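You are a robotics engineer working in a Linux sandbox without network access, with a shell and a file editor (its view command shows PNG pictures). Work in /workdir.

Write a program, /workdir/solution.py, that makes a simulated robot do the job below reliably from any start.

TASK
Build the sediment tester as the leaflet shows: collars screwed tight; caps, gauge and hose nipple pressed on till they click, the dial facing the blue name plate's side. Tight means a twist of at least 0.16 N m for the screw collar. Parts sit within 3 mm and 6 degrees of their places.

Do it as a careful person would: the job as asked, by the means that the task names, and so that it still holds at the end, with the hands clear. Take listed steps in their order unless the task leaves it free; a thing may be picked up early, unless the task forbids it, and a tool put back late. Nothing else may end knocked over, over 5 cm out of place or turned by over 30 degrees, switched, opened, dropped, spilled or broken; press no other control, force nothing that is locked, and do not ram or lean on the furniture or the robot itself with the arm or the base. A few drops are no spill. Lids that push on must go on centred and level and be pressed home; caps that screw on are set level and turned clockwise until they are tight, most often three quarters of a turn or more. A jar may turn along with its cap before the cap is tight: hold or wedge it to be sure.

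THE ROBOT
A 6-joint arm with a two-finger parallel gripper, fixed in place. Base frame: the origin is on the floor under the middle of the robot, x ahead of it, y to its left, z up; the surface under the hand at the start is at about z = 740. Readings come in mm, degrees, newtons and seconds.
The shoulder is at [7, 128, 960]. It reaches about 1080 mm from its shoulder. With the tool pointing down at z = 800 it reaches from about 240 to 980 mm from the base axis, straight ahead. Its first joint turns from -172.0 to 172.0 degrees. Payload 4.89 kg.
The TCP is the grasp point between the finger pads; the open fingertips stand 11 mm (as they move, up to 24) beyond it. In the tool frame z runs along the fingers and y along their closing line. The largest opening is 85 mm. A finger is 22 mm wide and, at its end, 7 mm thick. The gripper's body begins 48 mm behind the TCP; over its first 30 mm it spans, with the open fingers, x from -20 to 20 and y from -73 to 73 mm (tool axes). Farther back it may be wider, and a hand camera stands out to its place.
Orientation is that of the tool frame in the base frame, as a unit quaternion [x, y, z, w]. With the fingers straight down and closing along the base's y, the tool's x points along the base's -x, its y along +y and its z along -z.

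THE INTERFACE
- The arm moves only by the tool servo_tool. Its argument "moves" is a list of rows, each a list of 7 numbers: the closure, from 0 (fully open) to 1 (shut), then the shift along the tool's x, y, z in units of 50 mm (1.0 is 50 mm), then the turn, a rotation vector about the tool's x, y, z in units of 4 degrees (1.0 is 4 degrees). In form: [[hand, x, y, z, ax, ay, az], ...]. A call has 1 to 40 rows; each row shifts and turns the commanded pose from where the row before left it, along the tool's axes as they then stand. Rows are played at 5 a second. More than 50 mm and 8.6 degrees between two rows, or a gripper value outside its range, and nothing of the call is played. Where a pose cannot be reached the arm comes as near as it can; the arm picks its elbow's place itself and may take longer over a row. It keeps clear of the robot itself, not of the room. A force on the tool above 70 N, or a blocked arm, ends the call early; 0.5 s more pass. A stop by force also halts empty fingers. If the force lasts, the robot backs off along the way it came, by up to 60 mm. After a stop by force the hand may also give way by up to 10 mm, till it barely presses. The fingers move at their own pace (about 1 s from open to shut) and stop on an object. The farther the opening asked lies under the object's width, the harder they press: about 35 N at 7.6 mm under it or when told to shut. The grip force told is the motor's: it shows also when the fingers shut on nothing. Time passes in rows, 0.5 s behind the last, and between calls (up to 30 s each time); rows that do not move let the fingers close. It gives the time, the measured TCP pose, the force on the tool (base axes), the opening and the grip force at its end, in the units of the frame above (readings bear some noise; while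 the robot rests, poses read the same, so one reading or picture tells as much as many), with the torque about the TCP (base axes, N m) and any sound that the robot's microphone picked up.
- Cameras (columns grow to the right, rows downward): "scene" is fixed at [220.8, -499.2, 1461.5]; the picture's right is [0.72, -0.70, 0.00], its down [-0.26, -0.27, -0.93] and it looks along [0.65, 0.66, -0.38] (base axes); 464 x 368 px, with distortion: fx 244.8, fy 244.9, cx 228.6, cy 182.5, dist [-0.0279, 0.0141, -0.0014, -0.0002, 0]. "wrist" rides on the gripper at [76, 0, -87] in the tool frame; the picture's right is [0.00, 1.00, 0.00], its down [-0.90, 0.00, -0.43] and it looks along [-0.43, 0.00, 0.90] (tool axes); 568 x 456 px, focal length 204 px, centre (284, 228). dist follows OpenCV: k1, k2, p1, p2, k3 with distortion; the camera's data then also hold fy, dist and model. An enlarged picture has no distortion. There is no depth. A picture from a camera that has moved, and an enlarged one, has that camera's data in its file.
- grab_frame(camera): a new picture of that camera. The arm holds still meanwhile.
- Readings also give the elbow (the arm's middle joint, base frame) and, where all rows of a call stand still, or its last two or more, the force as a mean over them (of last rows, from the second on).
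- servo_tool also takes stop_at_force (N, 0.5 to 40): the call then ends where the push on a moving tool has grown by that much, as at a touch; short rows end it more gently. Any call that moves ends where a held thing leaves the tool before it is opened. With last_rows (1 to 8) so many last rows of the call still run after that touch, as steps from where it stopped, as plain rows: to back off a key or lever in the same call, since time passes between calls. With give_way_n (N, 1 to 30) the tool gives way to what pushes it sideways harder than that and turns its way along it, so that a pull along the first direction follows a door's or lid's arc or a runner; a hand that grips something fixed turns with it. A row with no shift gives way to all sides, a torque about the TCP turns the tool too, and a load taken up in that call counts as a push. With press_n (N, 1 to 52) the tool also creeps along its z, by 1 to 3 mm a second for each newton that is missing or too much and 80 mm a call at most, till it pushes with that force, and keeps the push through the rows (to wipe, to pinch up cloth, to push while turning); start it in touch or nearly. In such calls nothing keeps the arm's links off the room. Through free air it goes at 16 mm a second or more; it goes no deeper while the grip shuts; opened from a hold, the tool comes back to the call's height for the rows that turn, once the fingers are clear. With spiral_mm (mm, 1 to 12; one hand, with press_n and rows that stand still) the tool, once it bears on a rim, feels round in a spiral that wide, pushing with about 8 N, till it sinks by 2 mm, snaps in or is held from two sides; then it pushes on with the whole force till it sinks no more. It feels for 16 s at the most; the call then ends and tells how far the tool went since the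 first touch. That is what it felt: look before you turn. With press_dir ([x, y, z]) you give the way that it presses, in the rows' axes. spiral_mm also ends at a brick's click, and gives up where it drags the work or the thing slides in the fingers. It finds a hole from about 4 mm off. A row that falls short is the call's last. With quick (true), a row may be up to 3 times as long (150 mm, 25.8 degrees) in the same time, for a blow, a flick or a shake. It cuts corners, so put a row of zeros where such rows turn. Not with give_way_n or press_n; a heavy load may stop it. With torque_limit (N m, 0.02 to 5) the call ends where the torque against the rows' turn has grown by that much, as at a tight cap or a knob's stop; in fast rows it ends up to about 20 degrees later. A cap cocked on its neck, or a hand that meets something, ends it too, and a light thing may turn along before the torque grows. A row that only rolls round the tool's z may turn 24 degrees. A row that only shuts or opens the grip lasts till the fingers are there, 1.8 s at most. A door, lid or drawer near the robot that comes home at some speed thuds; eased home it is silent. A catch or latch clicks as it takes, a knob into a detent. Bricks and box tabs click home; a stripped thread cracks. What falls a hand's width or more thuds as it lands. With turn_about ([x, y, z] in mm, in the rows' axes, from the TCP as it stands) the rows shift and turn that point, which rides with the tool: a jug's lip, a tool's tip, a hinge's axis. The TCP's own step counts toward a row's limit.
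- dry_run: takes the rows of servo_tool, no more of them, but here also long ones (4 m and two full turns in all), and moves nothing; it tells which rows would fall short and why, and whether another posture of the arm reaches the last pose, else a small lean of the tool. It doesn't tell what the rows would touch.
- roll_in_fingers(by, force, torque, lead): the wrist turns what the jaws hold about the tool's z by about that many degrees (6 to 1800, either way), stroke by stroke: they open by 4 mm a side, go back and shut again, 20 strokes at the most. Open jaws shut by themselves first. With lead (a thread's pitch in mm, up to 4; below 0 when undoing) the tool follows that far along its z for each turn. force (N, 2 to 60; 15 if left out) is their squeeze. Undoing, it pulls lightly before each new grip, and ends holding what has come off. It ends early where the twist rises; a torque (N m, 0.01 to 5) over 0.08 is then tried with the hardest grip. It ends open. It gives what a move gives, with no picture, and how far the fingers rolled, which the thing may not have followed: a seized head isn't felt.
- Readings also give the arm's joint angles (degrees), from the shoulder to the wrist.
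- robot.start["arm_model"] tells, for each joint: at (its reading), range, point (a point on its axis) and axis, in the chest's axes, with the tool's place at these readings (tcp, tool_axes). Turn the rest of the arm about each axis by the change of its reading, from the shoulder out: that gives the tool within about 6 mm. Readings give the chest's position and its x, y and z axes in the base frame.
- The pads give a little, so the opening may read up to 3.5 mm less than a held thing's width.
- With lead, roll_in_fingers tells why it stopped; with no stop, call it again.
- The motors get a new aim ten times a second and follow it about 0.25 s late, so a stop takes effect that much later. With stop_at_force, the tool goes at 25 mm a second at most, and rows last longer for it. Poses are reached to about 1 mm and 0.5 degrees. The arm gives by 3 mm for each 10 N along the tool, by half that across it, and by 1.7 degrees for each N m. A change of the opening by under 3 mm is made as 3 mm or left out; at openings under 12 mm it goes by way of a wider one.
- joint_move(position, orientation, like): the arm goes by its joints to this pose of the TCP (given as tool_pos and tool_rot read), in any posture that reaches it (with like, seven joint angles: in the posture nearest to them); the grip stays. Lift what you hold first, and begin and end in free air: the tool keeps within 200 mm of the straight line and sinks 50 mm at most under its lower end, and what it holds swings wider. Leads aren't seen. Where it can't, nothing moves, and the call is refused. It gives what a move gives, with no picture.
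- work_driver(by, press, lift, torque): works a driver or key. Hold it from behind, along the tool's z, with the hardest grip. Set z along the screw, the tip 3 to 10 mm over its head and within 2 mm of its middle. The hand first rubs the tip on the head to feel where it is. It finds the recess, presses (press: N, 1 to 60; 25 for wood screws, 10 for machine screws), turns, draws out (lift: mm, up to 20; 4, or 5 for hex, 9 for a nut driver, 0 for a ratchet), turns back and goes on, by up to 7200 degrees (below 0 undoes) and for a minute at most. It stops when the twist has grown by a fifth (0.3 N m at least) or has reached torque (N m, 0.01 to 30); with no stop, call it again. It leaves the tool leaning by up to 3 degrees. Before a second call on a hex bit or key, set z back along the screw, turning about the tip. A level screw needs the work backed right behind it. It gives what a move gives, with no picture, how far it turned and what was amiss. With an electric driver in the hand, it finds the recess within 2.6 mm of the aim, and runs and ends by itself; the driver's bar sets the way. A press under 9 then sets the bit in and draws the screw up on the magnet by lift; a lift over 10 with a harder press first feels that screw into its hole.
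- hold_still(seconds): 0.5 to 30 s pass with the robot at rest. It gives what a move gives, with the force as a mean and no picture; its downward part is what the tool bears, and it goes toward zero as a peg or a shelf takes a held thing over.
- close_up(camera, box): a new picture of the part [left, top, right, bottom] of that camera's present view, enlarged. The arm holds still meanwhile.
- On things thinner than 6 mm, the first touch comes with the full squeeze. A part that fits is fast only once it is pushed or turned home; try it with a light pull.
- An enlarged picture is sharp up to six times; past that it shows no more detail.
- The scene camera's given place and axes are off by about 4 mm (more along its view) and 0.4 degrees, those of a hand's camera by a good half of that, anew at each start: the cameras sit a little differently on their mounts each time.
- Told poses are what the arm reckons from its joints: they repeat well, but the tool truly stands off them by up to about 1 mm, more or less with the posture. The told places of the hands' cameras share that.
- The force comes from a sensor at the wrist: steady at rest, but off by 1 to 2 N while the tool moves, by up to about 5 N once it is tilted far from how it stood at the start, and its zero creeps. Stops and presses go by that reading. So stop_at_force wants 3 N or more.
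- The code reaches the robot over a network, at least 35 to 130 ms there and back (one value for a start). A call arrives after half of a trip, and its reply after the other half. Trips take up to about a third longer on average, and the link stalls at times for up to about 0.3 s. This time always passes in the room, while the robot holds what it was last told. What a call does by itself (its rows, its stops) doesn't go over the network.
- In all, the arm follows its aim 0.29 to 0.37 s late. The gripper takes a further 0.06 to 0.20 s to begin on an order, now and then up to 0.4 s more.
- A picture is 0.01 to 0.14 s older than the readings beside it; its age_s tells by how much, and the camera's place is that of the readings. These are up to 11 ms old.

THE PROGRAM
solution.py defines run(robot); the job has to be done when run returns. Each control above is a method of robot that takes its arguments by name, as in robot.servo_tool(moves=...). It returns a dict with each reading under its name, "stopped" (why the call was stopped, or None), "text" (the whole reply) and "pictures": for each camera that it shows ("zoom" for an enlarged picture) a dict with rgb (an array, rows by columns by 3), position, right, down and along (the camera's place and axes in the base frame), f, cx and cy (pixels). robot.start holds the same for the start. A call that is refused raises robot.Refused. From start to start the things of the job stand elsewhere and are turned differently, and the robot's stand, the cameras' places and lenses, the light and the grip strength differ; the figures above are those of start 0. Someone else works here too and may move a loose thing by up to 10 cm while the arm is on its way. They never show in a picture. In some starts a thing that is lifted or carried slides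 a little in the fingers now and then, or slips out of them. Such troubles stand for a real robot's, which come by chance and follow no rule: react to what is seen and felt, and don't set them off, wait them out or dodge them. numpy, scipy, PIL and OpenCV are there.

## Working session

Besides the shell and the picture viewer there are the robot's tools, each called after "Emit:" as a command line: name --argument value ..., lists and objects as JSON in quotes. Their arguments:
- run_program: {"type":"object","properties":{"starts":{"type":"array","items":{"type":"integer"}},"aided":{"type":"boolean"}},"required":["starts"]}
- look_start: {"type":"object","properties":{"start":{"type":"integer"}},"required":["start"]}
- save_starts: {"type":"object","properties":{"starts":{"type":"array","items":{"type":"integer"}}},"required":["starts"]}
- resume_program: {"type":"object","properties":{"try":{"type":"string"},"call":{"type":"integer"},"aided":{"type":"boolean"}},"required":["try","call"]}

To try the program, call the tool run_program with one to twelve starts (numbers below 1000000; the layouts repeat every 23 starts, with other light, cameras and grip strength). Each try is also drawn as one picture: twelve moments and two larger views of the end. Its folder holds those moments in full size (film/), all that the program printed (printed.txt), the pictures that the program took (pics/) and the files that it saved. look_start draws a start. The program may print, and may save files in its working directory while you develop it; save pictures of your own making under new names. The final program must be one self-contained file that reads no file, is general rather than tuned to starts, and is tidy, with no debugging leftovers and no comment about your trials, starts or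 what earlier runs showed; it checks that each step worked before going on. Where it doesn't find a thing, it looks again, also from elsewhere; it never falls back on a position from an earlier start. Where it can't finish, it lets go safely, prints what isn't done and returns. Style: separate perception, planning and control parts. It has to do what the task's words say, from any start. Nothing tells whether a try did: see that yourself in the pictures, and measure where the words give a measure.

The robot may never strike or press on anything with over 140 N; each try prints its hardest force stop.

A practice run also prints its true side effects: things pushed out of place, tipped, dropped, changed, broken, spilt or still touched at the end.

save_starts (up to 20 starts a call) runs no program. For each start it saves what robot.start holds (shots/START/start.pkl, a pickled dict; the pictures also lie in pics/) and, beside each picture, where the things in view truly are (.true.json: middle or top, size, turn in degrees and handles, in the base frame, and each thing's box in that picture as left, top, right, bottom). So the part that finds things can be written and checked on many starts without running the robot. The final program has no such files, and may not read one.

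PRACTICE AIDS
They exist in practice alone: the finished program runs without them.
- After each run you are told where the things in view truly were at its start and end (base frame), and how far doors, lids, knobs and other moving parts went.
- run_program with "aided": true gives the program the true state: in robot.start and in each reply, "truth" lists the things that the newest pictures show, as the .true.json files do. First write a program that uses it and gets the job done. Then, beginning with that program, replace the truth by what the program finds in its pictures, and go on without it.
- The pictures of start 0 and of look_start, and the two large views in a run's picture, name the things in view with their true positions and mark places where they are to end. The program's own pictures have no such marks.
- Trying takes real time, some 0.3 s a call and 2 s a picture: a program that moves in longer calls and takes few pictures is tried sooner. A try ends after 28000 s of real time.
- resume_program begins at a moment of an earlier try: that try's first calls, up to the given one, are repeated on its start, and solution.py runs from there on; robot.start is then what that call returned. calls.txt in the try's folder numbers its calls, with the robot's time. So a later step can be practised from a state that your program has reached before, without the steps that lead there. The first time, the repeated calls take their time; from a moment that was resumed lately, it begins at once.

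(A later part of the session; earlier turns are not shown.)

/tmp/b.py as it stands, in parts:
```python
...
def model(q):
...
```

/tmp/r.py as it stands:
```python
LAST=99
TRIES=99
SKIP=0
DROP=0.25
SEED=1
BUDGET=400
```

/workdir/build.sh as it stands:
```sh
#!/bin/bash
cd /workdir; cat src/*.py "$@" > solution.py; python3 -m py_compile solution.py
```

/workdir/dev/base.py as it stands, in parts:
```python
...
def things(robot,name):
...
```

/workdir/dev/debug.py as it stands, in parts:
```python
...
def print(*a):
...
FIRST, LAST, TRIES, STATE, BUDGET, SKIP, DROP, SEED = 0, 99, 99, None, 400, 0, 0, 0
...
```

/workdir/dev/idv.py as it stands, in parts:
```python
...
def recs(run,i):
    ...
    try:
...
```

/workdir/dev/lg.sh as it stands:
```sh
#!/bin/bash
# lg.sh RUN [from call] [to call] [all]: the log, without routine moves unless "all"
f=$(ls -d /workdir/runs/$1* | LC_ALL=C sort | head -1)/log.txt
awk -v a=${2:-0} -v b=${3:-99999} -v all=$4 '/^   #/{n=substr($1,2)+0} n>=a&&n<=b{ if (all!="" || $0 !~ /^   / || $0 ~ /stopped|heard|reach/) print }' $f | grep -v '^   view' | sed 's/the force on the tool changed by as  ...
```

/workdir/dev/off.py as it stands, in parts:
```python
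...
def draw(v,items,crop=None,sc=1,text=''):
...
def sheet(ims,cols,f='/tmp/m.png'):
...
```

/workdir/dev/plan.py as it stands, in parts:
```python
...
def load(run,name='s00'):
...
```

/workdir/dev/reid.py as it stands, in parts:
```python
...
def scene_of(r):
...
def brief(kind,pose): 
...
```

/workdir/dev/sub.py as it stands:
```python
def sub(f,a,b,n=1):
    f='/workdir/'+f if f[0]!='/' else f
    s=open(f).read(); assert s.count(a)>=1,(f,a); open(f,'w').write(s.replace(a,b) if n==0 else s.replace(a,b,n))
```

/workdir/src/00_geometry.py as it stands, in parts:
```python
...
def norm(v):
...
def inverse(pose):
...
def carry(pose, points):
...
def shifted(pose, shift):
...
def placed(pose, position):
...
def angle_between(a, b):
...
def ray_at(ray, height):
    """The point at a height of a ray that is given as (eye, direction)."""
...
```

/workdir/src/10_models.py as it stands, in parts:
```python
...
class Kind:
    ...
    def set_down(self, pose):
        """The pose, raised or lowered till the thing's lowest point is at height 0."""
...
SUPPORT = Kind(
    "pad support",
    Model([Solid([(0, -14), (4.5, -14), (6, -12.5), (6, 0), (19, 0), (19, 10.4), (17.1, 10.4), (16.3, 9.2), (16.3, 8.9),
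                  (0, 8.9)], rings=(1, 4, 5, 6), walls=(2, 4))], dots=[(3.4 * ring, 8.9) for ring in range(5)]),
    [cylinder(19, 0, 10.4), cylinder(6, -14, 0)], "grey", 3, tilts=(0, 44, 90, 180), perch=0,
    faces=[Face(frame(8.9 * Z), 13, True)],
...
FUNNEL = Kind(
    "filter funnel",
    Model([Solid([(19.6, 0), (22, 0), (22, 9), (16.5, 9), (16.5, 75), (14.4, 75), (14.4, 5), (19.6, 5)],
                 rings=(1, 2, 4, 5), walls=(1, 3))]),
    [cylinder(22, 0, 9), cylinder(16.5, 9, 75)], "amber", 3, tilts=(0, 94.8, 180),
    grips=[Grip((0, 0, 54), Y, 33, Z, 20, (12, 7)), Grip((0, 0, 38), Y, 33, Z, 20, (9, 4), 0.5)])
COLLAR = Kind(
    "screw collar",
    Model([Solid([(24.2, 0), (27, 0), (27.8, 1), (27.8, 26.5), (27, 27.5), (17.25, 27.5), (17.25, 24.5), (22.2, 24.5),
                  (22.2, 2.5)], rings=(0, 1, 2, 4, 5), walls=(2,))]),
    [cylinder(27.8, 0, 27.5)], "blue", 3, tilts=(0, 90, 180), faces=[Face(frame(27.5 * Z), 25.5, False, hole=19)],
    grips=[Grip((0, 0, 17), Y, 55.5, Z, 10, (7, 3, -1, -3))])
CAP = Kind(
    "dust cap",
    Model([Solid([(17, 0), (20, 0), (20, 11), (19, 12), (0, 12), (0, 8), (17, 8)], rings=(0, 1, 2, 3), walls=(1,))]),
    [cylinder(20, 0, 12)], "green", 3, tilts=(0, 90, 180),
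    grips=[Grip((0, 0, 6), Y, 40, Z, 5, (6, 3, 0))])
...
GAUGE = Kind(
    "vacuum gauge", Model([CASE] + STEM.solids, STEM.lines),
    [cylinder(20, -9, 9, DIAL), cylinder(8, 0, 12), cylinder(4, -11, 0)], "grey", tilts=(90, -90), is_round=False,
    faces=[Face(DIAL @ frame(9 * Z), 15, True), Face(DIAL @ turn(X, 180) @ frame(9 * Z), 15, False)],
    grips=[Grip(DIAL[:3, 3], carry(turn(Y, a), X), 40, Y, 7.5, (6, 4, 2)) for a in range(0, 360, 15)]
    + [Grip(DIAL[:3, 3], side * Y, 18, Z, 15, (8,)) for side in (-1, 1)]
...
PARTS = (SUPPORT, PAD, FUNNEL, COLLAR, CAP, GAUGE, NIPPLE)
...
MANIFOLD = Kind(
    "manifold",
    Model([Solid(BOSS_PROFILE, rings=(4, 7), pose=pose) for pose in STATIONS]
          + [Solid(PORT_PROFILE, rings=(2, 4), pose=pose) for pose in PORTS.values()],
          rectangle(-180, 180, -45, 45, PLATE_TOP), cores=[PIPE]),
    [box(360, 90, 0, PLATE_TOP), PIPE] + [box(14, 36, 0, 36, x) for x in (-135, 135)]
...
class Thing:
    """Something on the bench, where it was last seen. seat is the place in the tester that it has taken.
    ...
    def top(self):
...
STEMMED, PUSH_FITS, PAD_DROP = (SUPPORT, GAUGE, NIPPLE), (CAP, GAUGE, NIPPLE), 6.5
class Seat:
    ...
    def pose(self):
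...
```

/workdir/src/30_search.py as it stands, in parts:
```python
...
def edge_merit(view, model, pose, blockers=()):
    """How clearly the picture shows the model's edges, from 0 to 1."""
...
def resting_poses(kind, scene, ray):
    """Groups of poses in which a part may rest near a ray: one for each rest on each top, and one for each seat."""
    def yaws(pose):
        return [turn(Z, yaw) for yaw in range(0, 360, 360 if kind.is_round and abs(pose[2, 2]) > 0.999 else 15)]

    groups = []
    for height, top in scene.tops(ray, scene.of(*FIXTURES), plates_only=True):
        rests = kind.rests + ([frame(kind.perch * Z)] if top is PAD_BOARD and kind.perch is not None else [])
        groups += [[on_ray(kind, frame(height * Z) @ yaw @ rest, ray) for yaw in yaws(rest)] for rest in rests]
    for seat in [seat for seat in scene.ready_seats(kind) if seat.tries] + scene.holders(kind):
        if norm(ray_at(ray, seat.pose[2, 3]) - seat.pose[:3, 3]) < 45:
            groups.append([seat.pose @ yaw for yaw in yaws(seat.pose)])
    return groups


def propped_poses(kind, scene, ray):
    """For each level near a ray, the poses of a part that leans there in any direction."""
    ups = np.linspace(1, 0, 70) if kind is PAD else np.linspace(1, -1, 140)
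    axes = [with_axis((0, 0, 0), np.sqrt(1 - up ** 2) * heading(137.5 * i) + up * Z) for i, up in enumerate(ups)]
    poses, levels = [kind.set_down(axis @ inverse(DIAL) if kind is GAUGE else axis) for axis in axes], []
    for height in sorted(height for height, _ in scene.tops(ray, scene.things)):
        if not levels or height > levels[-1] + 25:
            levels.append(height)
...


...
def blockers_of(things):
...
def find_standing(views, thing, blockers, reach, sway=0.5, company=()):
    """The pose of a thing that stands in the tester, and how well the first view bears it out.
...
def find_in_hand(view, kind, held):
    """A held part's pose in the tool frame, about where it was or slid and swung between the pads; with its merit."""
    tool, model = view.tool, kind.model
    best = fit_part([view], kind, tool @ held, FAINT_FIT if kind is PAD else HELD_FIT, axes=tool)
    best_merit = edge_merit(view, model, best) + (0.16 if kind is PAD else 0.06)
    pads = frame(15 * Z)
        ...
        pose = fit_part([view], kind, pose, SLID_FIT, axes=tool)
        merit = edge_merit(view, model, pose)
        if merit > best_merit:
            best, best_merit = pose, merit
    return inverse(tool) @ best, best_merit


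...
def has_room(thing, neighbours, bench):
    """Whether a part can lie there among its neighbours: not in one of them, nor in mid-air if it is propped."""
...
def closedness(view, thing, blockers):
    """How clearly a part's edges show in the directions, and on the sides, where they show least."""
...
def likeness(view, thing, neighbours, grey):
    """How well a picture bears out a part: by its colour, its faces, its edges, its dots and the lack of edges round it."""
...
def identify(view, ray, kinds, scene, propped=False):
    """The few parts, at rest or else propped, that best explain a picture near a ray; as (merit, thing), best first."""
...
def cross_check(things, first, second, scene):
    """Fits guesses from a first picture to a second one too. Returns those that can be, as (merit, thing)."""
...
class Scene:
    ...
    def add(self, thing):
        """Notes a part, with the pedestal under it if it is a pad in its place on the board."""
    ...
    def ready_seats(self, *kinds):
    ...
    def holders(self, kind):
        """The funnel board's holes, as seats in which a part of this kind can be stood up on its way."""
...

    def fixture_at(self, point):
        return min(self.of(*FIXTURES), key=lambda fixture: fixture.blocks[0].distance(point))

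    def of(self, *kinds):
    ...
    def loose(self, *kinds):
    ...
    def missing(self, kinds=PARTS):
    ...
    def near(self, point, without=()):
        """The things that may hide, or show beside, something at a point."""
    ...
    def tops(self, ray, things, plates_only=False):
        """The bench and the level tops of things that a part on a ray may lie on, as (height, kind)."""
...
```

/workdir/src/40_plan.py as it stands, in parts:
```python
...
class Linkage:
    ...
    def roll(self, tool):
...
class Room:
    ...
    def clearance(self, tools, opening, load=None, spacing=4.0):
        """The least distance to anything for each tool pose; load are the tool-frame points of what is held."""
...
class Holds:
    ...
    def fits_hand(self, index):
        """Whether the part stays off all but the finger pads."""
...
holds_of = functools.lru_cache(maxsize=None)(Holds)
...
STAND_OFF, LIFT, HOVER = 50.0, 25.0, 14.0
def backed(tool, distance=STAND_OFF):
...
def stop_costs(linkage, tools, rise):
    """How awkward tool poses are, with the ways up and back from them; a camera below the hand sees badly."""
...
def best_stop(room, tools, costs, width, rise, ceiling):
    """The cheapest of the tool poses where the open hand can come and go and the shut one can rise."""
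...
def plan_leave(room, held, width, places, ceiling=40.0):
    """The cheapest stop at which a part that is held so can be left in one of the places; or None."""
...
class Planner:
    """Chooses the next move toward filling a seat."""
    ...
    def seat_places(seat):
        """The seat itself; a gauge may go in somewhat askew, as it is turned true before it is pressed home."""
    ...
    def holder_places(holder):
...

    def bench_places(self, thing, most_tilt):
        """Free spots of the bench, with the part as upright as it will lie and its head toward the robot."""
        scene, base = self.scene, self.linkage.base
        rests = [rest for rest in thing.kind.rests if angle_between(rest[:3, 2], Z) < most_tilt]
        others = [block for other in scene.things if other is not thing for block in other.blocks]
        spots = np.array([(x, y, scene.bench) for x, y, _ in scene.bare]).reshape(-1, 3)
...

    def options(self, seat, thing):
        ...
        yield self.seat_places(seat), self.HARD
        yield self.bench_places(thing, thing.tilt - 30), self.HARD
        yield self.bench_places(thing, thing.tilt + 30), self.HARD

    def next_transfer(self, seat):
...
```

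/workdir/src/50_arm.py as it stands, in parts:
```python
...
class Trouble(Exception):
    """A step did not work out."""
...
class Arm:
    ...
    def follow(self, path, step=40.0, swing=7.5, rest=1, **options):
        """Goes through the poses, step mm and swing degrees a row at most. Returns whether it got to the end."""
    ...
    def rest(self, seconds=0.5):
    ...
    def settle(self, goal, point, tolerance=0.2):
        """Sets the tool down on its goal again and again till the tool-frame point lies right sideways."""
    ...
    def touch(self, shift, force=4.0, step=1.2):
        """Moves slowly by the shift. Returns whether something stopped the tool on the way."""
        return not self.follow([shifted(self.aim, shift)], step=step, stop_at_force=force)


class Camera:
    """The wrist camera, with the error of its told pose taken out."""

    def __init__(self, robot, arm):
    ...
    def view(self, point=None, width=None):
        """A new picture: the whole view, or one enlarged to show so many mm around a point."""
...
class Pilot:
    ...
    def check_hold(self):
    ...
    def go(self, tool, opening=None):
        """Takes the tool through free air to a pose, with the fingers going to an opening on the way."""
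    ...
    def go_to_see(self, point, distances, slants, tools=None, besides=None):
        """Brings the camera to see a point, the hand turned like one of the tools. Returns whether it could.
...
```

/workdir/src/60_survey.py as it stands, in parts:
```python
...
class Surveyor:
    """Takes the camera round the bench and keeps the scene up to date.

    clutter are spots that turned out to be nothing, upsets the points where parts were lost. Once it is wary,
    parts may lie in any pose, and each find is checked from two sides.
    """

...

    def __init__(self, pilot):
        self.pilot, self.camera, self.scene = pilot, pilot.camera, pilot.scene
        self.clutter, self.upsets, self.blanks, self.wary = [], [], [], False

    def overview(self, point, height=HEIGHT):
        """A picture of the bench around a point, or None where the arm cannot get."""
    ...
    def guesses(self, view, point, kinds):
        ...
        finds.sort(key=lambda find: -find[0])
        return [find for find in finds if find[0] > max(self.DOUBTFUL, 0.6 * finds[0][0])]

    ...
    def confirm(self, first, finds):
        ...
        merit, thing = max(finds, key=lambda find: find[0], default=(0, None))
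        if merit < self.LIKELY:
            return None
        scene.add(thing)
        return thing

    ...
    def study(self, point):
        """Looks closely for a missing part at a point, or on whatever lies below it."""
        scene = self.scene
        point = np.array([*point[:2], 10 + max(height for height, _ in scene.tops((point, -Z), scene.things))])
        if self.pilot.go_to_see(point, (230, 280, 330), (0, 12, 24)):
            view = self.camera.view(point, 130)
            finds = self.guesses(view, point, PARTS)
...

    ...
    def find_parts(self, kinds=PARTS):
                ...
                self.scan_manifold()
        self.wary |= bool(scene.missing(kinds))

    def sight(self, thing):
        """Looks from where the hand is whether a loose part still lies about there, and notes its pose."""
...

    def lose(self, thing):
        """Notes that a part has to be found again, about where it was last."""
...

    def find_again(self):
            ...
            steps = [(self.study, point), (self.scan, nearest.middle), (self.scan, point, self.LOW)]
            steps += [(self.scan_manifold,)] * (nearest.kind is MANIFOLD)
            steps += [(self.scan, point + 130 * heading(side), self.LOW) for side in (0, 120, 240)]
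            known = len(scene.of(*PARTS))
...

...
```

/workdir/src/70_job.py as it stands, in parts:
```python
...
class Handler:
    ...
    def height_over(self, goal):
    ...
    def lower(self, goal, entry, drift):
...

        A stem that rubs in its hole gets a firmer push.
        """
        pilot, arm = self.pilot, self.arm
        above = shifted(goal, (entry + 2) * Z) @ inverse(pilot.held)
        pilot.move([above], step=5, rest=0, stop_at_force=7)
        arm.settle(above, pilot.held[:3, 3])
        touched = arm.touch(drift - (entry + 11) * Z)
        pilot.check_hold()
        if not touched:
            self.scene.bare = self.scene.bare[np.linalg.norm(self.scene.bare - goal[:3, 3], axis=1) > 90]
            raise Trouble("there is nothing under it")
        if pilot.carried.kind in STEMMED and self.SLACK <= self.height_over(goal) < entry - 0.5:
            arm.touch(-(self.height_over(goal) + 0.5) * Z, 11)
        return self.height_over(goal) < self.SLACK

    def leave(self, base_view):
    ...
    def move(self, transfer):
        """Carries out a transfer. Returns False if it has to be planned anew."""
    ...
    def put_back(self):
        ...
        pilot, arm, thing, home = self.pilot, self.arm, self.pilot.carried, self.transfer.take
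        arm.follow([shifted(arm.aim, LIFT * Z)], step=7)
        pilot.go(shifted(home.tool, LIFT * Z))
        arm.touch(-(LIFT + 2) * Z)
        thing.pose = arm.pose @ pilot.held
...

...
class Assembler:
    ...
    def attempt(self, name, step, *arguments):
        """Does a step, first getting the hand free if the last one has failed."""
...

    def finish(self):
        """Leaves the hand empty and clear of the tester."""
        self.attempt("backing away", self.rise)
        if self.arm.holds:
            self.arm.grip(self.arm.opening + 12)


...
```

```bash
cd /workdir && python3 dev/idv.py 046_start14:170,171 046_start0:173,174 046_start15:141,142 cols=3 size=420; W=170 dev/lg.sh 046_start14 680 730 | grep -v "^IDENT\|^CROSS" | cut -c1-150 | head -24;  W=170 dev/lg.sh 046_start0 680 696 | cut -c1-170 | head
```

```text
 #682 t1390 [717.6 86. 811.] F [1.5 1. 0.9] Tw -0.00 w 18.0 40.0 stopped in row 22: FORCE
LOSE vacuum gauge [717.3 88. 789.8] tilt 1 dir -89
SEAT 15 vacuum gauge try 4 call 684 14:51:17 cpu 174
PLAN 0.3s vacuum gauge [718.3 82.1 780.2] tilt 1 dir -89 seat [4. -0. 47.] [-0.1 0. -1.] | lean 7 roll -99 open 32 c 1.4 | lean 7 roll 33 open 32 c 3.
STAND v174 port [691.53 272.29 798.95] d [0.13 0.05 0.21] axis [-0.1 -0.2] yaw 150.0 m 0.73
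SIGHT v175 vacuum gauge [718. 82.3 780.1] tilt 2 dir -89 d [-0.12 0.24 -0.08] rot 0.6 m 0.36
 #697 t1426 [716.5 107.8 891.9] F [0.2 -0.5 0.2] Tw 0.01 w 3.1 0.2 stopped in row 5: the held thing left the tool
PRINT vacuum gauge: it is not in the fingers
LOSE vacuum gauge [718.2 110. 864.5] tilt 2 dir -105
SEAT 15 vacuum gauge try 5 call 699 14:51:57 cpu 185
FIX v177 funnel board funnel board [804.3 100.7 750.7] tilt 0 dir 136 0.81
SEARCH v177 [802. 100.] [' gauge']
PLAN 0.6s vacuum gauge [787.6 90.5 769.6] tilt 89 dir 100 seat [-17. -0. 42.] [0.7 0. -0.7] | lean 44 roll 92 open 54 c 7.0 | lean 45 roll -29 open 49
STAND v180 port [691.35 272.14 799.11] d [-0.18 -0.15 0.17] axis [-0.2 -0.3] yaw 150.0 m 0.71
SIGHT v181 vacuum gauge [787.5 89.6 769.7] tilt 90 dir 100 d [-0.17 -0.98 0.36] rot 1.6 m 0.57
HAND v182 vacuum gauge [-16.77 0.16 43.66] d [0.54 0.33 1.09] rot [0.5 2.1 -1.3] m 0.58
STAND v182 port [691.39 272.16 799.01] d [0.04 0.02 -0.1] axis [-0.2 -0.3] yaw 150.0 m 0.71
 #718 t1481 [700.4 286.8 852.7] F [1.2 3. 1.8] Tw -0.03 w 39.6 40.5 stopped in row 5: FORCE
 #719 t1483 [700.5 287.1 852.7] F [1.5 3.3 2.] Tw -0.03 w 39.6 40.3 stopped in row 6: FORCE
LOWER False [0.19 0.2 10.21] F [1.5 3.3 2.]
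HAND v183 vacuum gauge [-16.74 0.17 44.02] d [0.03 0.01 0.36] rot [0. 0.3 -0.1] m 0.60
STAND v183 port [691.39 272.17 798.99] d [0. 0. -0.02] axis [-0.3 -0.3] yaw 150.0 m 0.71
STAND v171 port [521.33 158.24 798.33] d [-0. -0.47 0.07] axis [-0.1 -0.] yaw 58.7 m 0.69
SIGHT v172 vacuum gauge [537. 125.6 762.] tilt 46 dir 62 d [-0.18 -0.25 -0.04] rot 0.5 m 0.40
HAND v173 vacuum gauge [-12.26 -21.05 32.17] d [2.21 1.26 -5.47] rot [0.1 -3.2 -0.1] m 0.65
HAND v174 vacuum gauge [-11.87 -20.94 31.79] d [0.39 0.11 -0.37] rot [0. 0.1 -0.] m 0.76
STAND v174 port [521.32 158.29 798.37] d [-0.01 0.04 0.04] axis [-0.2 -0.] yaw 58.7 m 0.69
```

View /tmp/m.png

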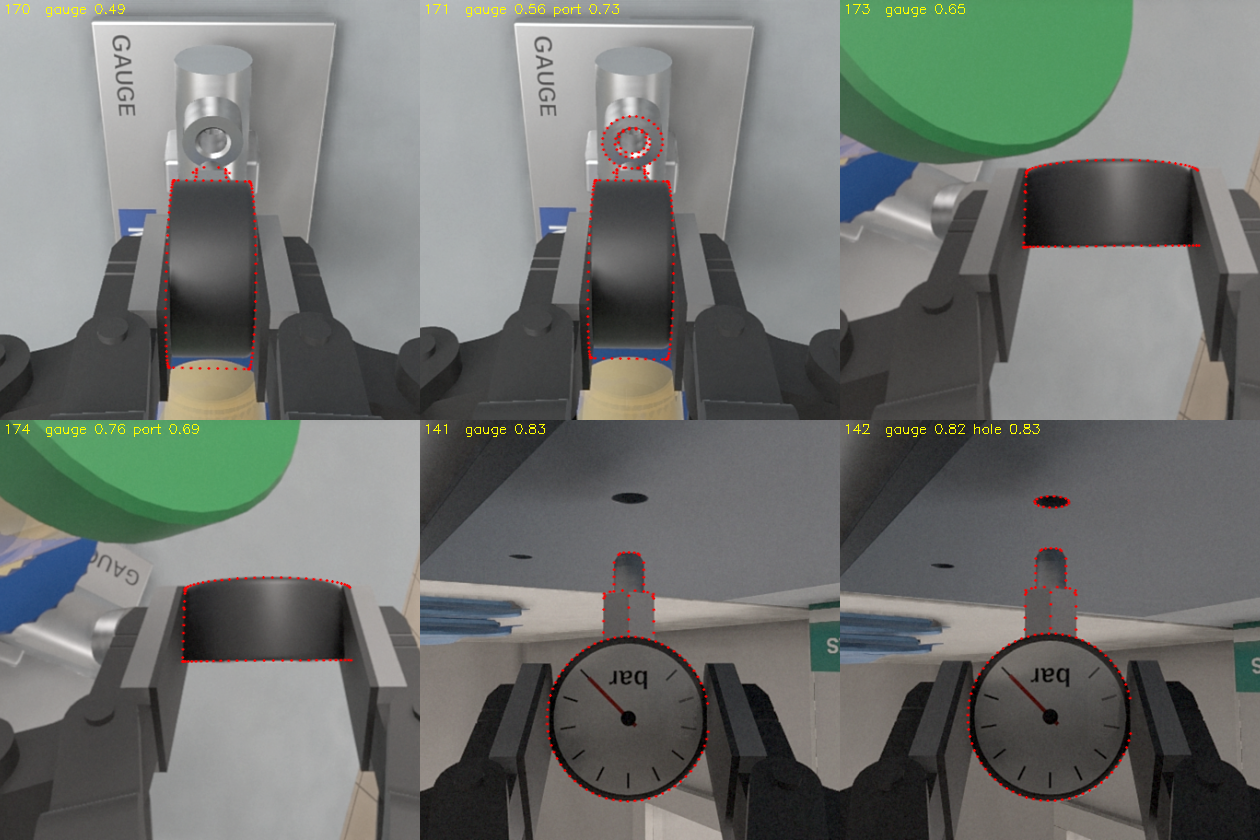

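```bash
cd /workdir && cp solution.py /tmp/sol_046.py && cat > solution.py <<'E'
import numpy as np
from scipy.spatial.transform import Rotation
def run(robot):
    r = robot.hold_still(seconds=0.5)
    R = Rotation.from_quat(r["tool_rot"]).as_matrix()
    print(r["tool_pos"], r["grip_width"], r["wrist_force"])
    g = 1 - 26 / 85
    down = R.T @ np.array([0, 0, -1.0])
    r = robot.servo_tool(moves=[[g] + list(-down * 1.0 / 50) + [0, 0, 0]] + [[g] + [0] * 6])
    print(r["tool_pos"], r["wrist_force"])
    r = robot.servo_tool(moves=[[g] + [0] * 6] * 3, press_n=10, spiral_mm=5, press_dir=[float(c) for c in down])
    print(r["text"]); print(r["stopped"])
    r = robot.hold_still(seconds=0.5)
    print(r["tool_pos"], r["grip_width"], r["wrist_force"], r["tool_rot"])
    p = robot.grab_frame(camera="wrist")
E
grep -n "" runs/046_start15/calls.txt | sed -n 620,624p
```

```text
620:620 1183.4 s servo_tool
621:621 1185.2 s servo_tool
622:622 1187.3 s servo_tool
623:623 1188.4 s servo_tool
624:624 1189.7 s servo_tool
```

Emit:
resume_program --try "046_start15" --call 621

```text
start 15: the program ran to its end; ended at 1195 s after 5 calls; force stops 0; side effects: sd gauge is still touched; picture: runs/047_start15/film.png
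truly, at the start (base frame, mm): tester manifold middle [734.0, 234.0, 780.0], turned 82.0 degrees; pad support middle [442.0, 610.0, 752.0], turned 131.0 degrees; cotton pad middle [410.0, 446.0, 771.0], turned -59.0 degrees; filter funnel middle [947.0, 56.0, 797.0], turned -43.0 degrees; pad support middle [569.0, 462.0, 758.0], turned -59.0 degrees; cotton pad middle [445.0, 387.0, 771.0], turned -59.0 degrees; filter funnel middle [1010.0, -2.0, 797.0], turned -43.0 degrees; pad support middle [604.0, 403.0, 758.0], turned -59.0 degrees; cotton pad middle [480.0, 329.0, 771.0], turned -59.0 degrees; filter funnel middle [1072.0, -60.0, 797.0], turned -43.0 degrees; screw collar middle [899.0, 3.0, 774.0], turned -43.0 degrees; dust cap middle [472.0, 483.0, 766.0], turned -59.0 degrees; screw collar middle [961.0, -55.0, 774.0], turned -43.0 degrees; dust cap middle [507.0, 425.0, 766.0], turned -59.0 degrees; screw collar middle [1023.0, -112.0, 774.0], turned -43.0 degrees; dust cap middle [542.0, 366.0, 766.0], turned -59.0 degrees
truly, at the end (base frame, mm): tester manifold middle [734.0, 234.0, 780.0], turned 82.0 degrees; filter funnel middle [734.0, 234.0, 863.0], turned 70.0 degrees; filter funnel middle [722.0, 145.0, 863.0], turned 80.0 degrees; filter funnel middle [748.0, 323.0, 863.0], turned 120.0 degrees; screw collar middle [734.0, 234.0, 826.0], turned 0.0 degrees; dust cap middle [748.0, 323.0, 899.0], turned -67.0 degrees; screw collar middle [721.0, 145.0, 826.0], turned 117.0 degrees; dust cap middle [722.0, 145.0, 899.0], turned -82.0 degrees; screw collar middle [747.0, 323.0, 825.0], turned -14.0 degrees; dust cap middle [734.0, 234.0, 899.0], turned -82.0 degrees; vacuum gauge middle [876.0, -73.0, 780.0], turned -103.0 degrees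; hose nipple middle [938.0, -259.0, 749.0], turned -108.0 degrees; funnel board middle [961.0, -55.0, 750.0], turned -43.0 degrees
[854.7, -69.4, 809.1] 39.8 [-1.2, 0.7, 3.0]
[855.0, -69.2, 810.0] [-1.2, 1.0, 1.9]
t: 1193.7
tool_pos: [856.9, -68.8, 797.7]
tool_rot: [0.091, 0.868, -0.06, 0.484]
wrist_force: [-1.2, 0.6, 2.6]
mean force: [-1.82, 0.64, 8.77]
wrist_torque: [-0.1, 0.09, -0.04]
grip_width: 39.8
finger_force: 31.3
joint angles: [-15.1, 57.0, 0.0, 96.9, 212.3, 88.2, -2.2]
elbow: [405.9, -86.1, 1191.9]
joints allow a turn about the tool's z of: [170.0, -170.0]
the tool went since the first touch: [2.0, 0.4, -11.1]
chest position: [-0.0, 0.1, 960.0]
chest axes: [[1.0, 0.0, 0.0], [0.0, 1.0, 0.0], [0.0, 0.0, 1.0]]
stopped in row 3: it sank and bears again, or is held from two sides; the commanded pose is now the measured one
stopped in row 3: it sank and bears again, or is held from two sides; the commanded pose is now the measured one
[856.8, -68.8, 797.7] 39.8 [-1.4, 0.9, 2.5] [0.091, 0.868, -0.06, 0.484]
```

```bash
cd /workdir && ./build.sh && cat > /tmp/a.py <<'E'
import sys; sys.path.insert(0,'/workdir/dev')
from plan import *
from idv import recs
s,d=load('046_start13','s1505')
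r=[x for x in recs('046_start13',140) if x['kind']][-1]
g=Thing(GAUGE,r['pose'],True); s.things.append(g); print(np.round(g.pose,2))
for t in s.things:
    if t.seat is None: print(t.kind.name,np.round(t.middle),round(t.tilt))
P=Planner(s,s.L); seat=s.seats[15]; seat.tries=4
room=P.room(g); H=holds_of(GAUGE)
takes=g.pose@H.inverses; c=stop_costs(s.L,takes,LIFT); ok=np.nonzero(np.isfinite(c))[0]; print(len(takes),len(ok))
good=[]
for i in ok:
    st=best_stop(room,takes[[i]],c[[i]],H.grips[i].width,LIFT,40)
    if st and H.fits_hand(i): good.append((i,st))
import collections
print(collections.Counter(H.grips[i].width for i,_ in good))
for name,pl in [('seat',P.seat_places(seat))]+[('hole',P.holder_places(h)) for h in s.holders(GAUGE)]+[('bench',P.bench_places(g,200))]:
    best=[]
    for i,st in good[::3]:
        tools=pl.poses@H.inverses[i]; cc=stop_costs(s.L,tools,pl.rise)
        if np.isfinite(cc).any():
            lv=plan_leave(room,H.poses[i],H.grips[i].width,pl)
            best.append((round(st.cost+H.costs[i]+(lv.cost if lv else 99),1),H.grips[i].width,round(st.cost,1),round(cc.min(),1)))
    print(name,len(best),sorted(best)[:4])
E
OMP_NUM_THREADS=1 python3 /tmp/a.py
```

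```text
[[  0.11  -0.43  -0.9  869.85]
 [ -0.1   -0.9    0.42 220.25]
 [ -0.99   0.04  -0.14 763.7 ]
 [  0.     0.     0.     1.  ]]
funnel board [943. 111. 750.] 0
manifold [657. 376. 784.] 0
pad board [425. 606. 750.] 0
pedestal [330. 606. 765.] 0
pedestal [426. 510. 765.] 0
pedestal [378. 558. 765.] 0
hose nipple [808.  52. 749.] 90
vacuum gauge [852. 229. 761.] 98
22176 2880
Counter({18: 60})
seat 0 []
hole 0 []
hole 0 []
bench 0 []
```

```bash
cd /workdir && cat >> /tmp/a.py <<'E'
print('---')
seen=set()
for i in range(len(takes)):
    if H.grips[i].width!=18: continue
    t=takes[i]; a=angle_between(t[:3,2],-g.pose[:3,2]); lean=angle_between(t[:3,2],-Z)
    if lean<63 and a<75:
        key=(round(a),round(s.L.roll(t)/90))
        if key in seen: continue
        seen.add(key)
        print(round(a),round(lean),round(s.L.roll(t)),'cost %.1f'%c[i],'clear',np.round([room.clearance([backed(t,b)],23)[0] for b in (0,15,32,50)],1),H.fits_hand(i),i in dict(good))
E
OMP_NUM_THREADS=1 python3 /tmp/a.py | sed -n '/---/,$p'
```

```text
---
37 61 23 cost 8.2 clear [-19.6 -16.7 -16.2 -14.8] True False
45 53 28 cost 6.8 clear [-13.6 -14.5 -13.9 -15. ] True False
52 46 31 cost 5.6 clear [-15.7 -15.3 -15.7 -14.5] True False
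60 38 33 cost 4.4 clear [-14.5 -13.7 -14.5 -12.6] True False
68 31 34 cost 3.3 clear [-13.7 -13.7 -13.7 -12. ] True False
75 23 35 cost 2.3 clear [ -9.6 -10.5 -10.1 -10.4] True False
75 23 -145 cost 1.1 clear [ 7.1 15.6 14.7  5.5] True True
68 31 -146 cost 1.6 clear [-2.6 -2.3 -3.7 -6.8] True False
60 38 -147 cost 2.3 clear [-11.  -11.  -10.9 -10.4] True False
52 46 -149 cost 3.1 clear [ -8.9 -11.9 -10.5 -13.5] True False
45 53 -152 cost 4.0 clear [-12.3 -18.9 -16.5 -18.2] True False
38 61 -157 cost 5.1 clear [-14.4 -14.5 -15.5 -14.3] True False
```

```bash
cd /workdir
cat > /tmp/ed.py <<'E'
import sys; sys.path.insert(0,'/workdir/dev')
from sub import sub
J,S,P,A,V='src/70_job.py','src/30_search.py','src/40_plan.py','src/50_arm.py','src/60_survey.py'
sub(J,'''        arm.follow([shifted(arm.aim, LIFT * Z)], step=7)
        pilot.go(shifted(home.tool''','''        arm.follow([shifted(arm.aim, LIFT * Z)], step=7)
        pilot.check_hold()
        pilot.go(shifted(home.tool''')
sub(J,'''        A stem that rubs in its hole gets a firmer push.
        """
        pilot, arm = self.pilot, self.arm
        above = shifted(goal, (entry + 2) * Z) @ inverse(pilot.held)
        pilot.move([above], step=5, rest=0, stop_at_force=7)
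        arm.settle(above, pilot.held[:3, 3])
        touched = arm.touch(drift - (entry + 11) * Z)
        pilot.check_hold()
        if not touched:
            self.scene.bare = self.scene.bare[np.linalg.norm(self.scene.bare - goal[:3, 3], axis=1) > 90]
            raise Trouble("there is nothing under it")
        if pilot.carried.kind in STEMMED and self.SLACK <= self.height_over(goal) < entry - 0.5:
            arm.touch(-(self.height_over(goal) + 0.5) * Z, 11)
        return self.height_over(goal) < self.SLACK
''','''        A stem that stops short feels round for its hole.
        """
        pilot, arm, seat = self.pilot, self.arm, self.transfer.places.seat
        above = shifted(goal, (entry + 2) * Z) @ inverse(pilot.held)
        touched = not arm.follow([above], step=5, rest=0, stop_at_force=7)
        if not touched:
            arm.settle(above, pilot.held[:3, 3])
            touched = arm.touch(drift - (entry + 11) * Z)
        pilot.check_hold()
        if not touched:
            self.scene.bare = self.scene.bare[np.linalg.norm(self.scene.bare - goal[:3, 3], axis=1) > 90]
            raise Trouble("there is nothing under it")
        height = self.height_over(goal)
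        if height < self.SLACK or not seat or seat.kind not in STEMMED:
            return height < self.SLACK
        arm.feel_down()
        pilot.check_hold()
        if not -self.SLACK < self.height_over(goal) < max(self.SLACK, height - 0.7 * entry):
            return False
        pilot.held = inverse(arm.pose) @ placed(arm.pose @ pilot.held, seat.pose[:3, 3])
        return True
''')
sub(A,'''        return not self.follow([shifted(self.aim, shift)], step=step, stop_at_force=force)
''','''        return not self.follow([shifted(self.aim, shift)], step=step, stop_at_force=force)

    def feel_down(self):
        """Presses lightly downward and feels round in a spiral till the held thing sinks into a hole."""
        self.follow([self.aim], rest=2, press_n=10, spiral_mm=4, press_dir=[float(-c) for c in self.pose[2, :3]])
''')
sub(S,'''        merit = edge_merit(view, model, pose)
        if merit > best_merit:
            best, best_merit = pose, merit
    return inverse(tool) @ best, best_merit''','''        nearer = norm(carry(tool @ held, model.middle) - view.eye) - norm(carry(pose, model.middle) - view.eye)
        merit = edge_merit(view, model, pose) - 0.025 * max(nearer - 1, 0)
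        if merit > best_merit:
            best, best_merit = pose, merit
    return inverse(tool) @ best, best_merit''')
sub(S,'''    """A held part's pose in the tool frame, about where it was or slid and swung between the pads; with its merit."""''',
'''    """A held part's pose in the tool frame, about where it was or slid and swung between the pads; with its merit.

    A part hardly slides up toward the camera.
    """''')
sub(S,'''    for seat in [seat for seat in scene.ready_seats(kind) if seat.tries] + scene.holders(kind):
        if norm(ray_at(ray, seat.pose[2, 3]) - seat.pose[:3, 3]) < 45:
            groups.append([seat.pose @ yaw for yaw in yaws(seat.pose)])
''','''    for pose in scene.catches(kind):
        if norm(ray_at(ray, pose[2, 3]) - pose[:3, 3]) < 45:
            groups.append([pose @ yaw for yaw in yaws(pose)])
''')
sub(S,'''one for each rest on each top, and one for each seat."""''','''one for each rest on each top, and one for each catch."""''')
sub(S,'''    def fixture_at(self, point):''','''    def catches(self, kind):
        """Poses in which a loose part may have stayed in a seat or a holder, or on top of a fitted one of its kind."""
        seats = [seat for seat in self.ready_seats(kind) if seat.tries or kind.hue] + self.holders(kind)
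        fitted = [thing for thing in self.of(kind) if thing.seat and kind in (COLLAR, CAP)]
        return [seat.pose for seat in seats] + [placed(thing.pose, thing.top) for thing in fitted]

    def fixture_at(self, point):''')
sub(P,'''    def bench_places(self, thing, most_tilt):
        """Free spots of the bench, with the part as upright as it will lie and its head toward the robot."""
        scene, base = self.scene, self.linkage.base
        rests = [rest for rest in thing.kind.rests if angle_between(rest[:3, 2], Z) < most_tilt]
''','''    def bench_places(self, thing, rests):
        """Free spots of the bench, with the part in the most upright of these rests and its head toward the robot."""
        scene, base = self.scene, self.linkage.base
''')
sub(P,'''        yield self.bench_places(thing, thing.tilt - 30), self.HARD
        yield self.bench_places(thing, thing.tilt + 30), self.HARD
''','''        for most_tilt in (thing.tilt - 30, thing.tilt + 30):
            yield self.bench_places(thing, [rest for rest in thing.kind.rests if angle_between(rest[:3, 2], Z) < most_tilt]), self.HARD
        yield self.bench_places(thing, [thing.kind.set_down(placed(thing.pose, (0, 0, 0)))]), self.HARD
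''')
sub(V,'''        self.clutter, self.upsets, self.blanks, self.wary = [], [], [], False
''','''        self.clutter, self.upsets, self.blanks, self.wary = [], [], [], False
        self.strictness = 1.0
''')
sub(V,'''    parts may lie in any pose, and each find is checked from two sides.
''','''    parts may lie in any pose, and each find is checked from two sides. Each vain search makes it less strict.
''')
sub(V,'''        return [find for find in finds if find[0] > max(self.DOUBTFUL, 0.6 * finds[0][0])]''','''        return [find for find in finds if find[0] > max(self.strictness * self.DOUBTFUL, 0.6 * finds[0][0])]''')
sub(V,'''        if merit < self.LIKELY:
            return None
        scene.add(thing)''','''        if merit < self.strictness * self.LIKELY:
            return None
        scene.add(thing)''')
sub(V,'''        scene = self.scene
        for reach, height in ((0, self.HEIGHT)''','''        scene = self.scene
        if self.wary:
            self.check_loose_parts()
        for reach, height in ((0, self.HEIGHT)''')
sub(V,'''        self.wary |= bool(scene.missing(kinds))
''','''        self.strictness = 0.8 * self.strictness if scene.missing(kinds) and self.wary else 1.0
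        self.wary |= bool(scene.missing(kinds))
''')
sub(V,'''    def lose(self, thing):''','''    def check_loose_parts(self):
        """Looks whether the other loose parts still lie where they did; one that fell may have knocked them away."""
        for thing in self.scene.loose(*PARTS):
            if self.pilot.go_to_see(thing.middle, (230, 280, 330), (10, 25)):
                with contextlib.suppress(Trouble):
                    self.sight(thing)

    def lose(self, thing):''')
sub(V,'''            steps += [(self.scan_manifold,)] * (nearest.kind is MANIFOLD)
''','''            if nearest.kind is MANIFOLD:
                steps += [(self.scan_manifold,)] + [(self.study, seat.pose[:3, 3]) for seat in scene.seats if seat.kind is SUPPORT]
''')
sub(J,'''    def finish(self):
        """Leaves the hand empty and clear of the tester."""
        self.attempt("backing away", self.rise)
''','''    def review(self):
        """A last look at each part that was pressed on; one that is not seen in its place counts as not fitted."""
        for seat in self.scene.seats[::-1]:
            part = seat.part
            if seat.done and seat.kind in PUSH_FITS and self.pilot.go_to_see(part.middle, (300, 360), (10, 20)):
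                seat.done = find_standing([self.camera.view(part.middle, 110)], part, (), 5, 2.0)[1] > Surveyor.FAINT

    def finish(self):
        """Looks the tester over, and leaves the hand empty and clear of it."""
        self.attempt("last look", self.review)
        self.attempt("backing away", self.rise)
''')
E
python3 /tmp/ed.py; sed -n 1,22p src/00_geometry.py; grep -n "_fi2\|REVIEW" -A6 dev/debug.py | head -30; grep -n "lower\|LOWER" dev/debug.py
```

```text
"""Assembles the milk sediment tester as its leaflet shows.

Sections: geometry, part models, perception, planning, control, the job.
Lengths are in mm, angles in degrees, poses are 4 x 4 matrices in the base frame.
"""
import copy
import functools
import itertools

import cv2
import numpy as np
from scipy.optimize import least_squares
from scipy.spatial.transform import Rotation

# =============================================================================
# Geometry
# =============================================================================

X, Y, Z = np.eye(3)


def unit(v):
197:def _fi2(self):
198-    _fin2(self)
199-    if self.scene.seats:
200-        _cur['call'] = _calls[0]
201-        v = self.surveyor.overview(self.scene.of(MANIFOLD)[0].middle, 340)
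202:        if v: log('REVIEW', ['%s %.2f' % (s.kind.name[-5:], edge_merit(v, s.kind.model, s.part.pose, blockers_of(self.scene.near(s.part.middle, [s.part])))) for s in self.scene.seats if s.done and s.kind in PUSH_FITS])
203:Assembler.finish = _fi2
117:_lower = Handler.lower
119:    ok = _lower(self, goal, *a); log('LOWER', ok, carry(self.arm.pose, self.pilot.held[:3, 3]) - goal[:3, 3], 'F', self.arm.force); return ok
120:Handler.lower = _l
```

```bash
cd /workdir && sed -i 's/^import copy$/import contextlib\nimport copy/' src/00_geometry.py && python3 - <<'E'
s=open('dev/debug.py').read()
i=s.index('_fin2'); i=s.rfind('\n',0,i)+1; j=s.index('Assembler.finish = _fi2\n')+len('Assembler.finish = _fi2\n')
print(s[i:j]); open('dev/debug.py','w').write(s[:i]+s[j:])
E
./build.sh; cat dev/reid.py; grep -n "IDENT.* P .*collar \[69[0-9].* 3[23][0-9].* 8[67]" runs/046_start18/log.txt | cut -c1-60 | head -20
```

```text
_fin2 = Assembler.finish
def _fi2(self):
    _fin2(self)
    if self.scene.seats:
        _cur['call'] = _calls[0]
        v = self.surveyor.overview(self.scene.of(MANIFOLD)[0].middle, 340)
        if v: log('REVIEW', ['%s %.2f' % (s.kind.name[-5:], edge_merit(v, s.kind.model, s.part.pose, blockers_of(self.scene.near(s.part.middle, [s.part])))) for s in self.scene.seats if s.done and s.kind in PUSH_FITS])
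Assembler.finish = _fi2

"""reid.py KIND RUNGLOB.. | RUN:ids : runs identify again on recorded views"""
import sys,time,os; sys.path.insert(0,'/workdir/dev')
from idv import *
def scene_of(r):
    sc=Scene(); sc.bench,sc.grey=r['bench'],r['grey']; sc.things=[Thing(K[n],p) for n,p,_ in r['things']]
    for t,(_,_,s) in zip(sc.things,r['things']): t.seat=s or None
    class S: pass
    def ready(*kinds):
        out=[]
        for n,p in r['ready']:
            if K[n] in kinds: s=S(); s.pose=p; s.tries=1; out.append(s)
        return out
    sc.ready_seats=ready
    if not sc.of(FUNNEL_BOARD): sc.holders=lambda k:[]
    return sc
def brief(kind,pose): 
    t=Thing(kind,pose); return '%s %s t%.0f d%.0f'%(kind.name[-5:],t.middle.round(1),t.tilt,bearing(pose[:3,2] if t.tilt>5 else pose[:3,0]))
def again(run,i,only=None):
    for r in recs(run,i):
        if r['f']!='identify' or (only and (not r['kind'] or only not in r['kind'] or r['merit']<.2)): continue
        v=rv(run,i); F=identify(v,r['ray'],[K[k] for k in r['kinds']],scene_of(r),r['propped'])
        same=F and r['kind']==F[0][1].kind.name and np.abs(F[0][1].pose-r['pose']).max()<.6 and norm(rotation_between(F[0][1].pose,r['pose']))<3 and abs(F[0][0]-r['merit'])<.04
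        print(run,i,'P'*r['propped'],'same %.2f'%F[0][0] if same else ('was %.2f %s'%(r['merit'],r['kind'] and brief(K[r['kind']],r['pose']))+' now '+' | '.join('%.2f %s'%(m,brief(t.kind,t.pose)) for m,t in F[:2])),flush=True)
if __name__=='__main__':
    if ':' in sys.argv[1]:
        for a in sys.argv[1:]:
            run,ids=a.split(':')
            for i in map(int,ids.split(',')): again(run,i)
    else:
        for g in sys.argv[2:]:
            for d in sorted(glob.glob('/workdir/runs/'+g)):
                for f in sorted(glob.glob(d+'/v/*.rec')): again(os.path.basename(d),int(f[-7:-4]),sys.argv[1])
523:IDENT v109 P [692. 262.] 0.22 P screw collar [697.4 328.
529:IDENT v111 P [747. 389.] 0.16 P screw collar [695.5 340.
```

```bash
cd /workdir && OMP_NUM_THREADS=1 python3 dev/reid.py 046_start18:100,102,103,105,108,109,111,112,114 2>&1 | cut -c1-200; python3 dev/mk.py 046_start18 s1101 2>&1 | tail -2; ls runs/046_start18/*.pkl
```

```text
046_start18 100  was 0.00 None now 
046_start18 100 P was 0.00 None now 
046_start18 102  was 0.18 ollar [731.8 354.8 767.5] t90 d-119 now 0.16 ollar [745.9 355.6 767.5] t89 d-132
046_start18 102 P same 0.22
046_start18 103  same 0.16
046_start18 103 P same 0.16
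046_start18 105  same 0.12
046_start18 105 P same 0.20
046_start18 108  was 0.13 ollar [655.6 290.4 767.5] t89 d17 now 
046_start18 108 P same 0.20
046_start18 109  was 0.10 ollar [704.6 255.5 767.5] t91 d-148 now 
046_start18 109 P same 0.22
046_start18 111  was 0.18 ollar [749.3 367.4 767.4] t90 d-121 now 
046_start18 111 P same 0.16
046_start18 112  same 0.11
046_start18 112 P same 0.12
046_start18 114  was 0.00 None now 0.12 ollar [700.3 334.7 853.5] t0 d8
046_start18 114 P same 0.14
                                                  ~~~~^^^^^^^^^^^^^^^^^^^^^^^^^^^^^^^^^
FileNotFoundError: [Errno 2] No such file or directory: '/workdir/runs/046_start18/ss1101.pkl'
runs/046_start18/end.pkl
runs/046_start18/s00.pkl
runs/046_start18/s01.pkl
runs/046_start18/s02.pkl
runs/046_start18/s03.pkl
runs/046_start18/s04.pkl
runs/046_start18/s05.pkl
runs/046_start18/s0502.pkl
runs/046_start18/s06.pkl
runs/046_start18/s07.pkl
runs/046_start18/s08.pkl
runs/046_start18/s09.pkl
runs/046_start18/s10.pkl
runs/046_start18/s1002.pkl
runs/046_start18/s11.pkl
runs/046_start18/s1107.pkl
runs/046_start18/s1113.pkl
```

```bash
cd /workdir && cat > /tmp/a.py <<'E'
import sys; sys.path.insert(0,'/workdir/dev')
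from reid import *
ims=[]
for i in (100,108,109,111,112,114):
    r=[x for x in recs('046_start18',i) if x['f']=='identify'][0]; sc=scene_of(r); v=rv('046_start18',i)
    pose=[p for p in sc.catches(COLLAR)][-1]
    for p in sc.catches(COLLAR):
        if norm(p[:2,3]-[698,330])<20:
            t=Thing(COLLAR,p); nb=sc.near(t.middle)
            print(i,np.round(p[:3,3]),'raydist %.0f'%norm(ray_at(r['ray'],p[2,3])-p[:3,3]),'%.2f %.2f'%(likeness(v,t,nb,sc.grey),closedness(v,t,blockers_of(nb))),has_room(t,nb,sc.bench))
            ims.append(draw(v,[(COLLAR.model,p)],sc=.7,text=str(i)))
sheet(ims,3)
E
OMP_NUM_THREADS=1 python3 /tmp/a.py
```

```text
100 [698. 331. 840.] raydist 55 0.00 0.13 True
108 [698. 331. 840.] raydist 39 0.04 0.16 True
109 [698. 331. 840.] raydist 39 0.05 0.17 True
111 [698. 331. 840.] raydist 43 0.00 0.09 True
112 [698. 331. 840.] raydist 52 0.00 0.11 True
114 [698. 331. 840.] raydist 43 0.00 0.09 True
```

View /tmp/m.png

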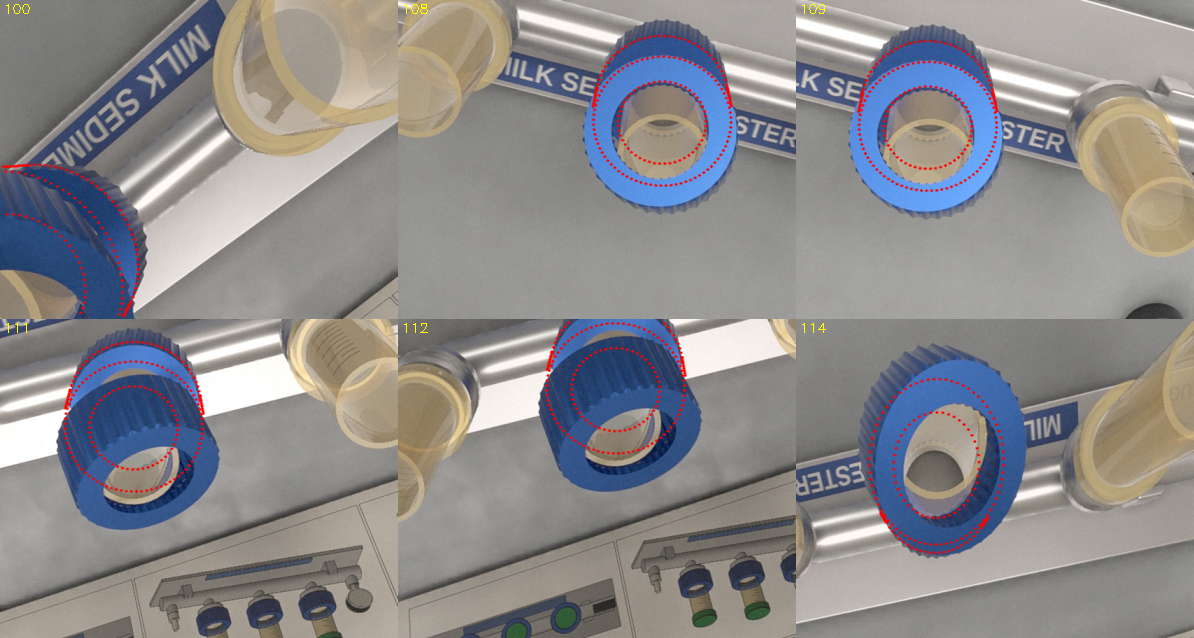

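```bash
cd /workdir && python3 - <<'E'
import sys; sys.path.insert(0,'/workdir/dev')
from sub import sub
sub('src/30_search.py','''    """For each level near a ray, the poses of a part that leans there in any direction."""''','''    """For each level near a ray, the poses of a part that leans there in any direction. A collar hangs over a funnel's top."""''')
sub('src/30_search.py','''    for height in sorted(height for height, _ in scene.tops(ray, scene.things)):''','''    for height in sorted(height - 32 * (kind is COLLAR and top is FUNNEL) for height, top in scene.tops(ray, scene.things)):''')
E
./build.sh; cat > /tmp/a.py <<'E'
import sys; sys.path.insert(0,'/workdir/dev')
from reid import *
ims=[]; F={}
for i in (108,109,111,114):
    r=[x for x in recs('046_start18',i) if x['f']=='identify'][0]; sc=scene_of(r); v=rv('046_start18',i)
    f=identify(v,(v.eye,np.array([698,331,910])-v.eye),[COLLAR],sc,True); F[i]=(v,f)
    print(i,' | '.join('%.2f %s'%(m,brief(t.kind,t.pose)) for m,t in f))
    ims.append(draw(v,[(COLLAR.model,t.pose) for m,t in f[:1]],sc=.6,text=str(i)))
for a,b in ((108,111),(111,114),(114,108),(109,114)):
    f=cross_check([t for m,t in F[a][1]],F[a][0],F[b][0],sc); print(a,b,' | '.join('%.2f %s'%(m,brief(t.kind,t.pose)) for m,t in f))
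sheet(ims,4)
E
OMP_NUM_THREADS=1 python3 /tmp/a.py
```

```text
108 0.64 ollar [699.2 333.  888.3] t31 d56 | 0.45 ollar [701.6 336.8 887.2] t9 d54 | 0.30 ollar [699.8 337.8 888.5] t16 d14 | 0.25 ollar [677.9 300.3 770.1] t151 d-75
109 0.59 ollar [699.2 333.1 888.6] t31 d56 | 0.46 ollar [701.7 336.8 887.3] t9 d54 | 0.29 ollar [699.7 337.5 888.5] t17 d18 | 0.26 ollar [679.  293.3 773.1] t129 d-86
111 0.30 ollar [712.5 337.8 831.3] t150 d115 | 0.25 ollar [745.9 342.7 773.9] t133 d-22 | 0.24 ollar [711.1 346.1 837.2] t124 d88 | 0.22 ollar [740.9 351.1 770. ] t154 d65
114 0.26 ollar [696.7 331.9 836.9] t33 d-144 | 0.22 ollar [700.  335.3 885.5] t173 d175 | 0.15 ollar [699.7 332.3 890.8] t153 d-127 | 0.14 ollar [697.1 332.8 830.2] t156 d-75
108 111 0.62 ollar [699.4 332.9 888.3] t31 d59 | 0.00 ollar [697.6 330.6 862. ] t9 d61 | 0.00 ollar [695.6 330.9 868.1] t16 d57
111 114 0.00 ollar [748.2 344.  767.8] t134 d-21
114 108 0.20 ollar [698.7 334.  880.9] t166 d-144
109 114 0.57 ollar [699.4 332.8 888. ] t31 d59 | 0.33 ollar [699.2 333.1 886.1] t27 d57 | 0.31 ollar [699.4 333.5 885.3] t23 d56
```

View /tmp/m.png

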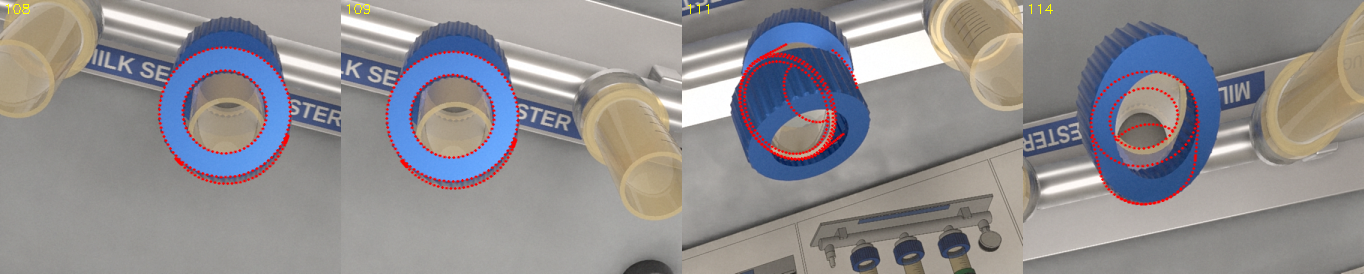

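```bash
cd /workdir && python3 -m pyflakes solution.py 2>&1 | head; python3 dev/mk.py skip=15 drop=0.6 seed=3 budget=500
```

```text
python3.13: No module named pyflakes
```

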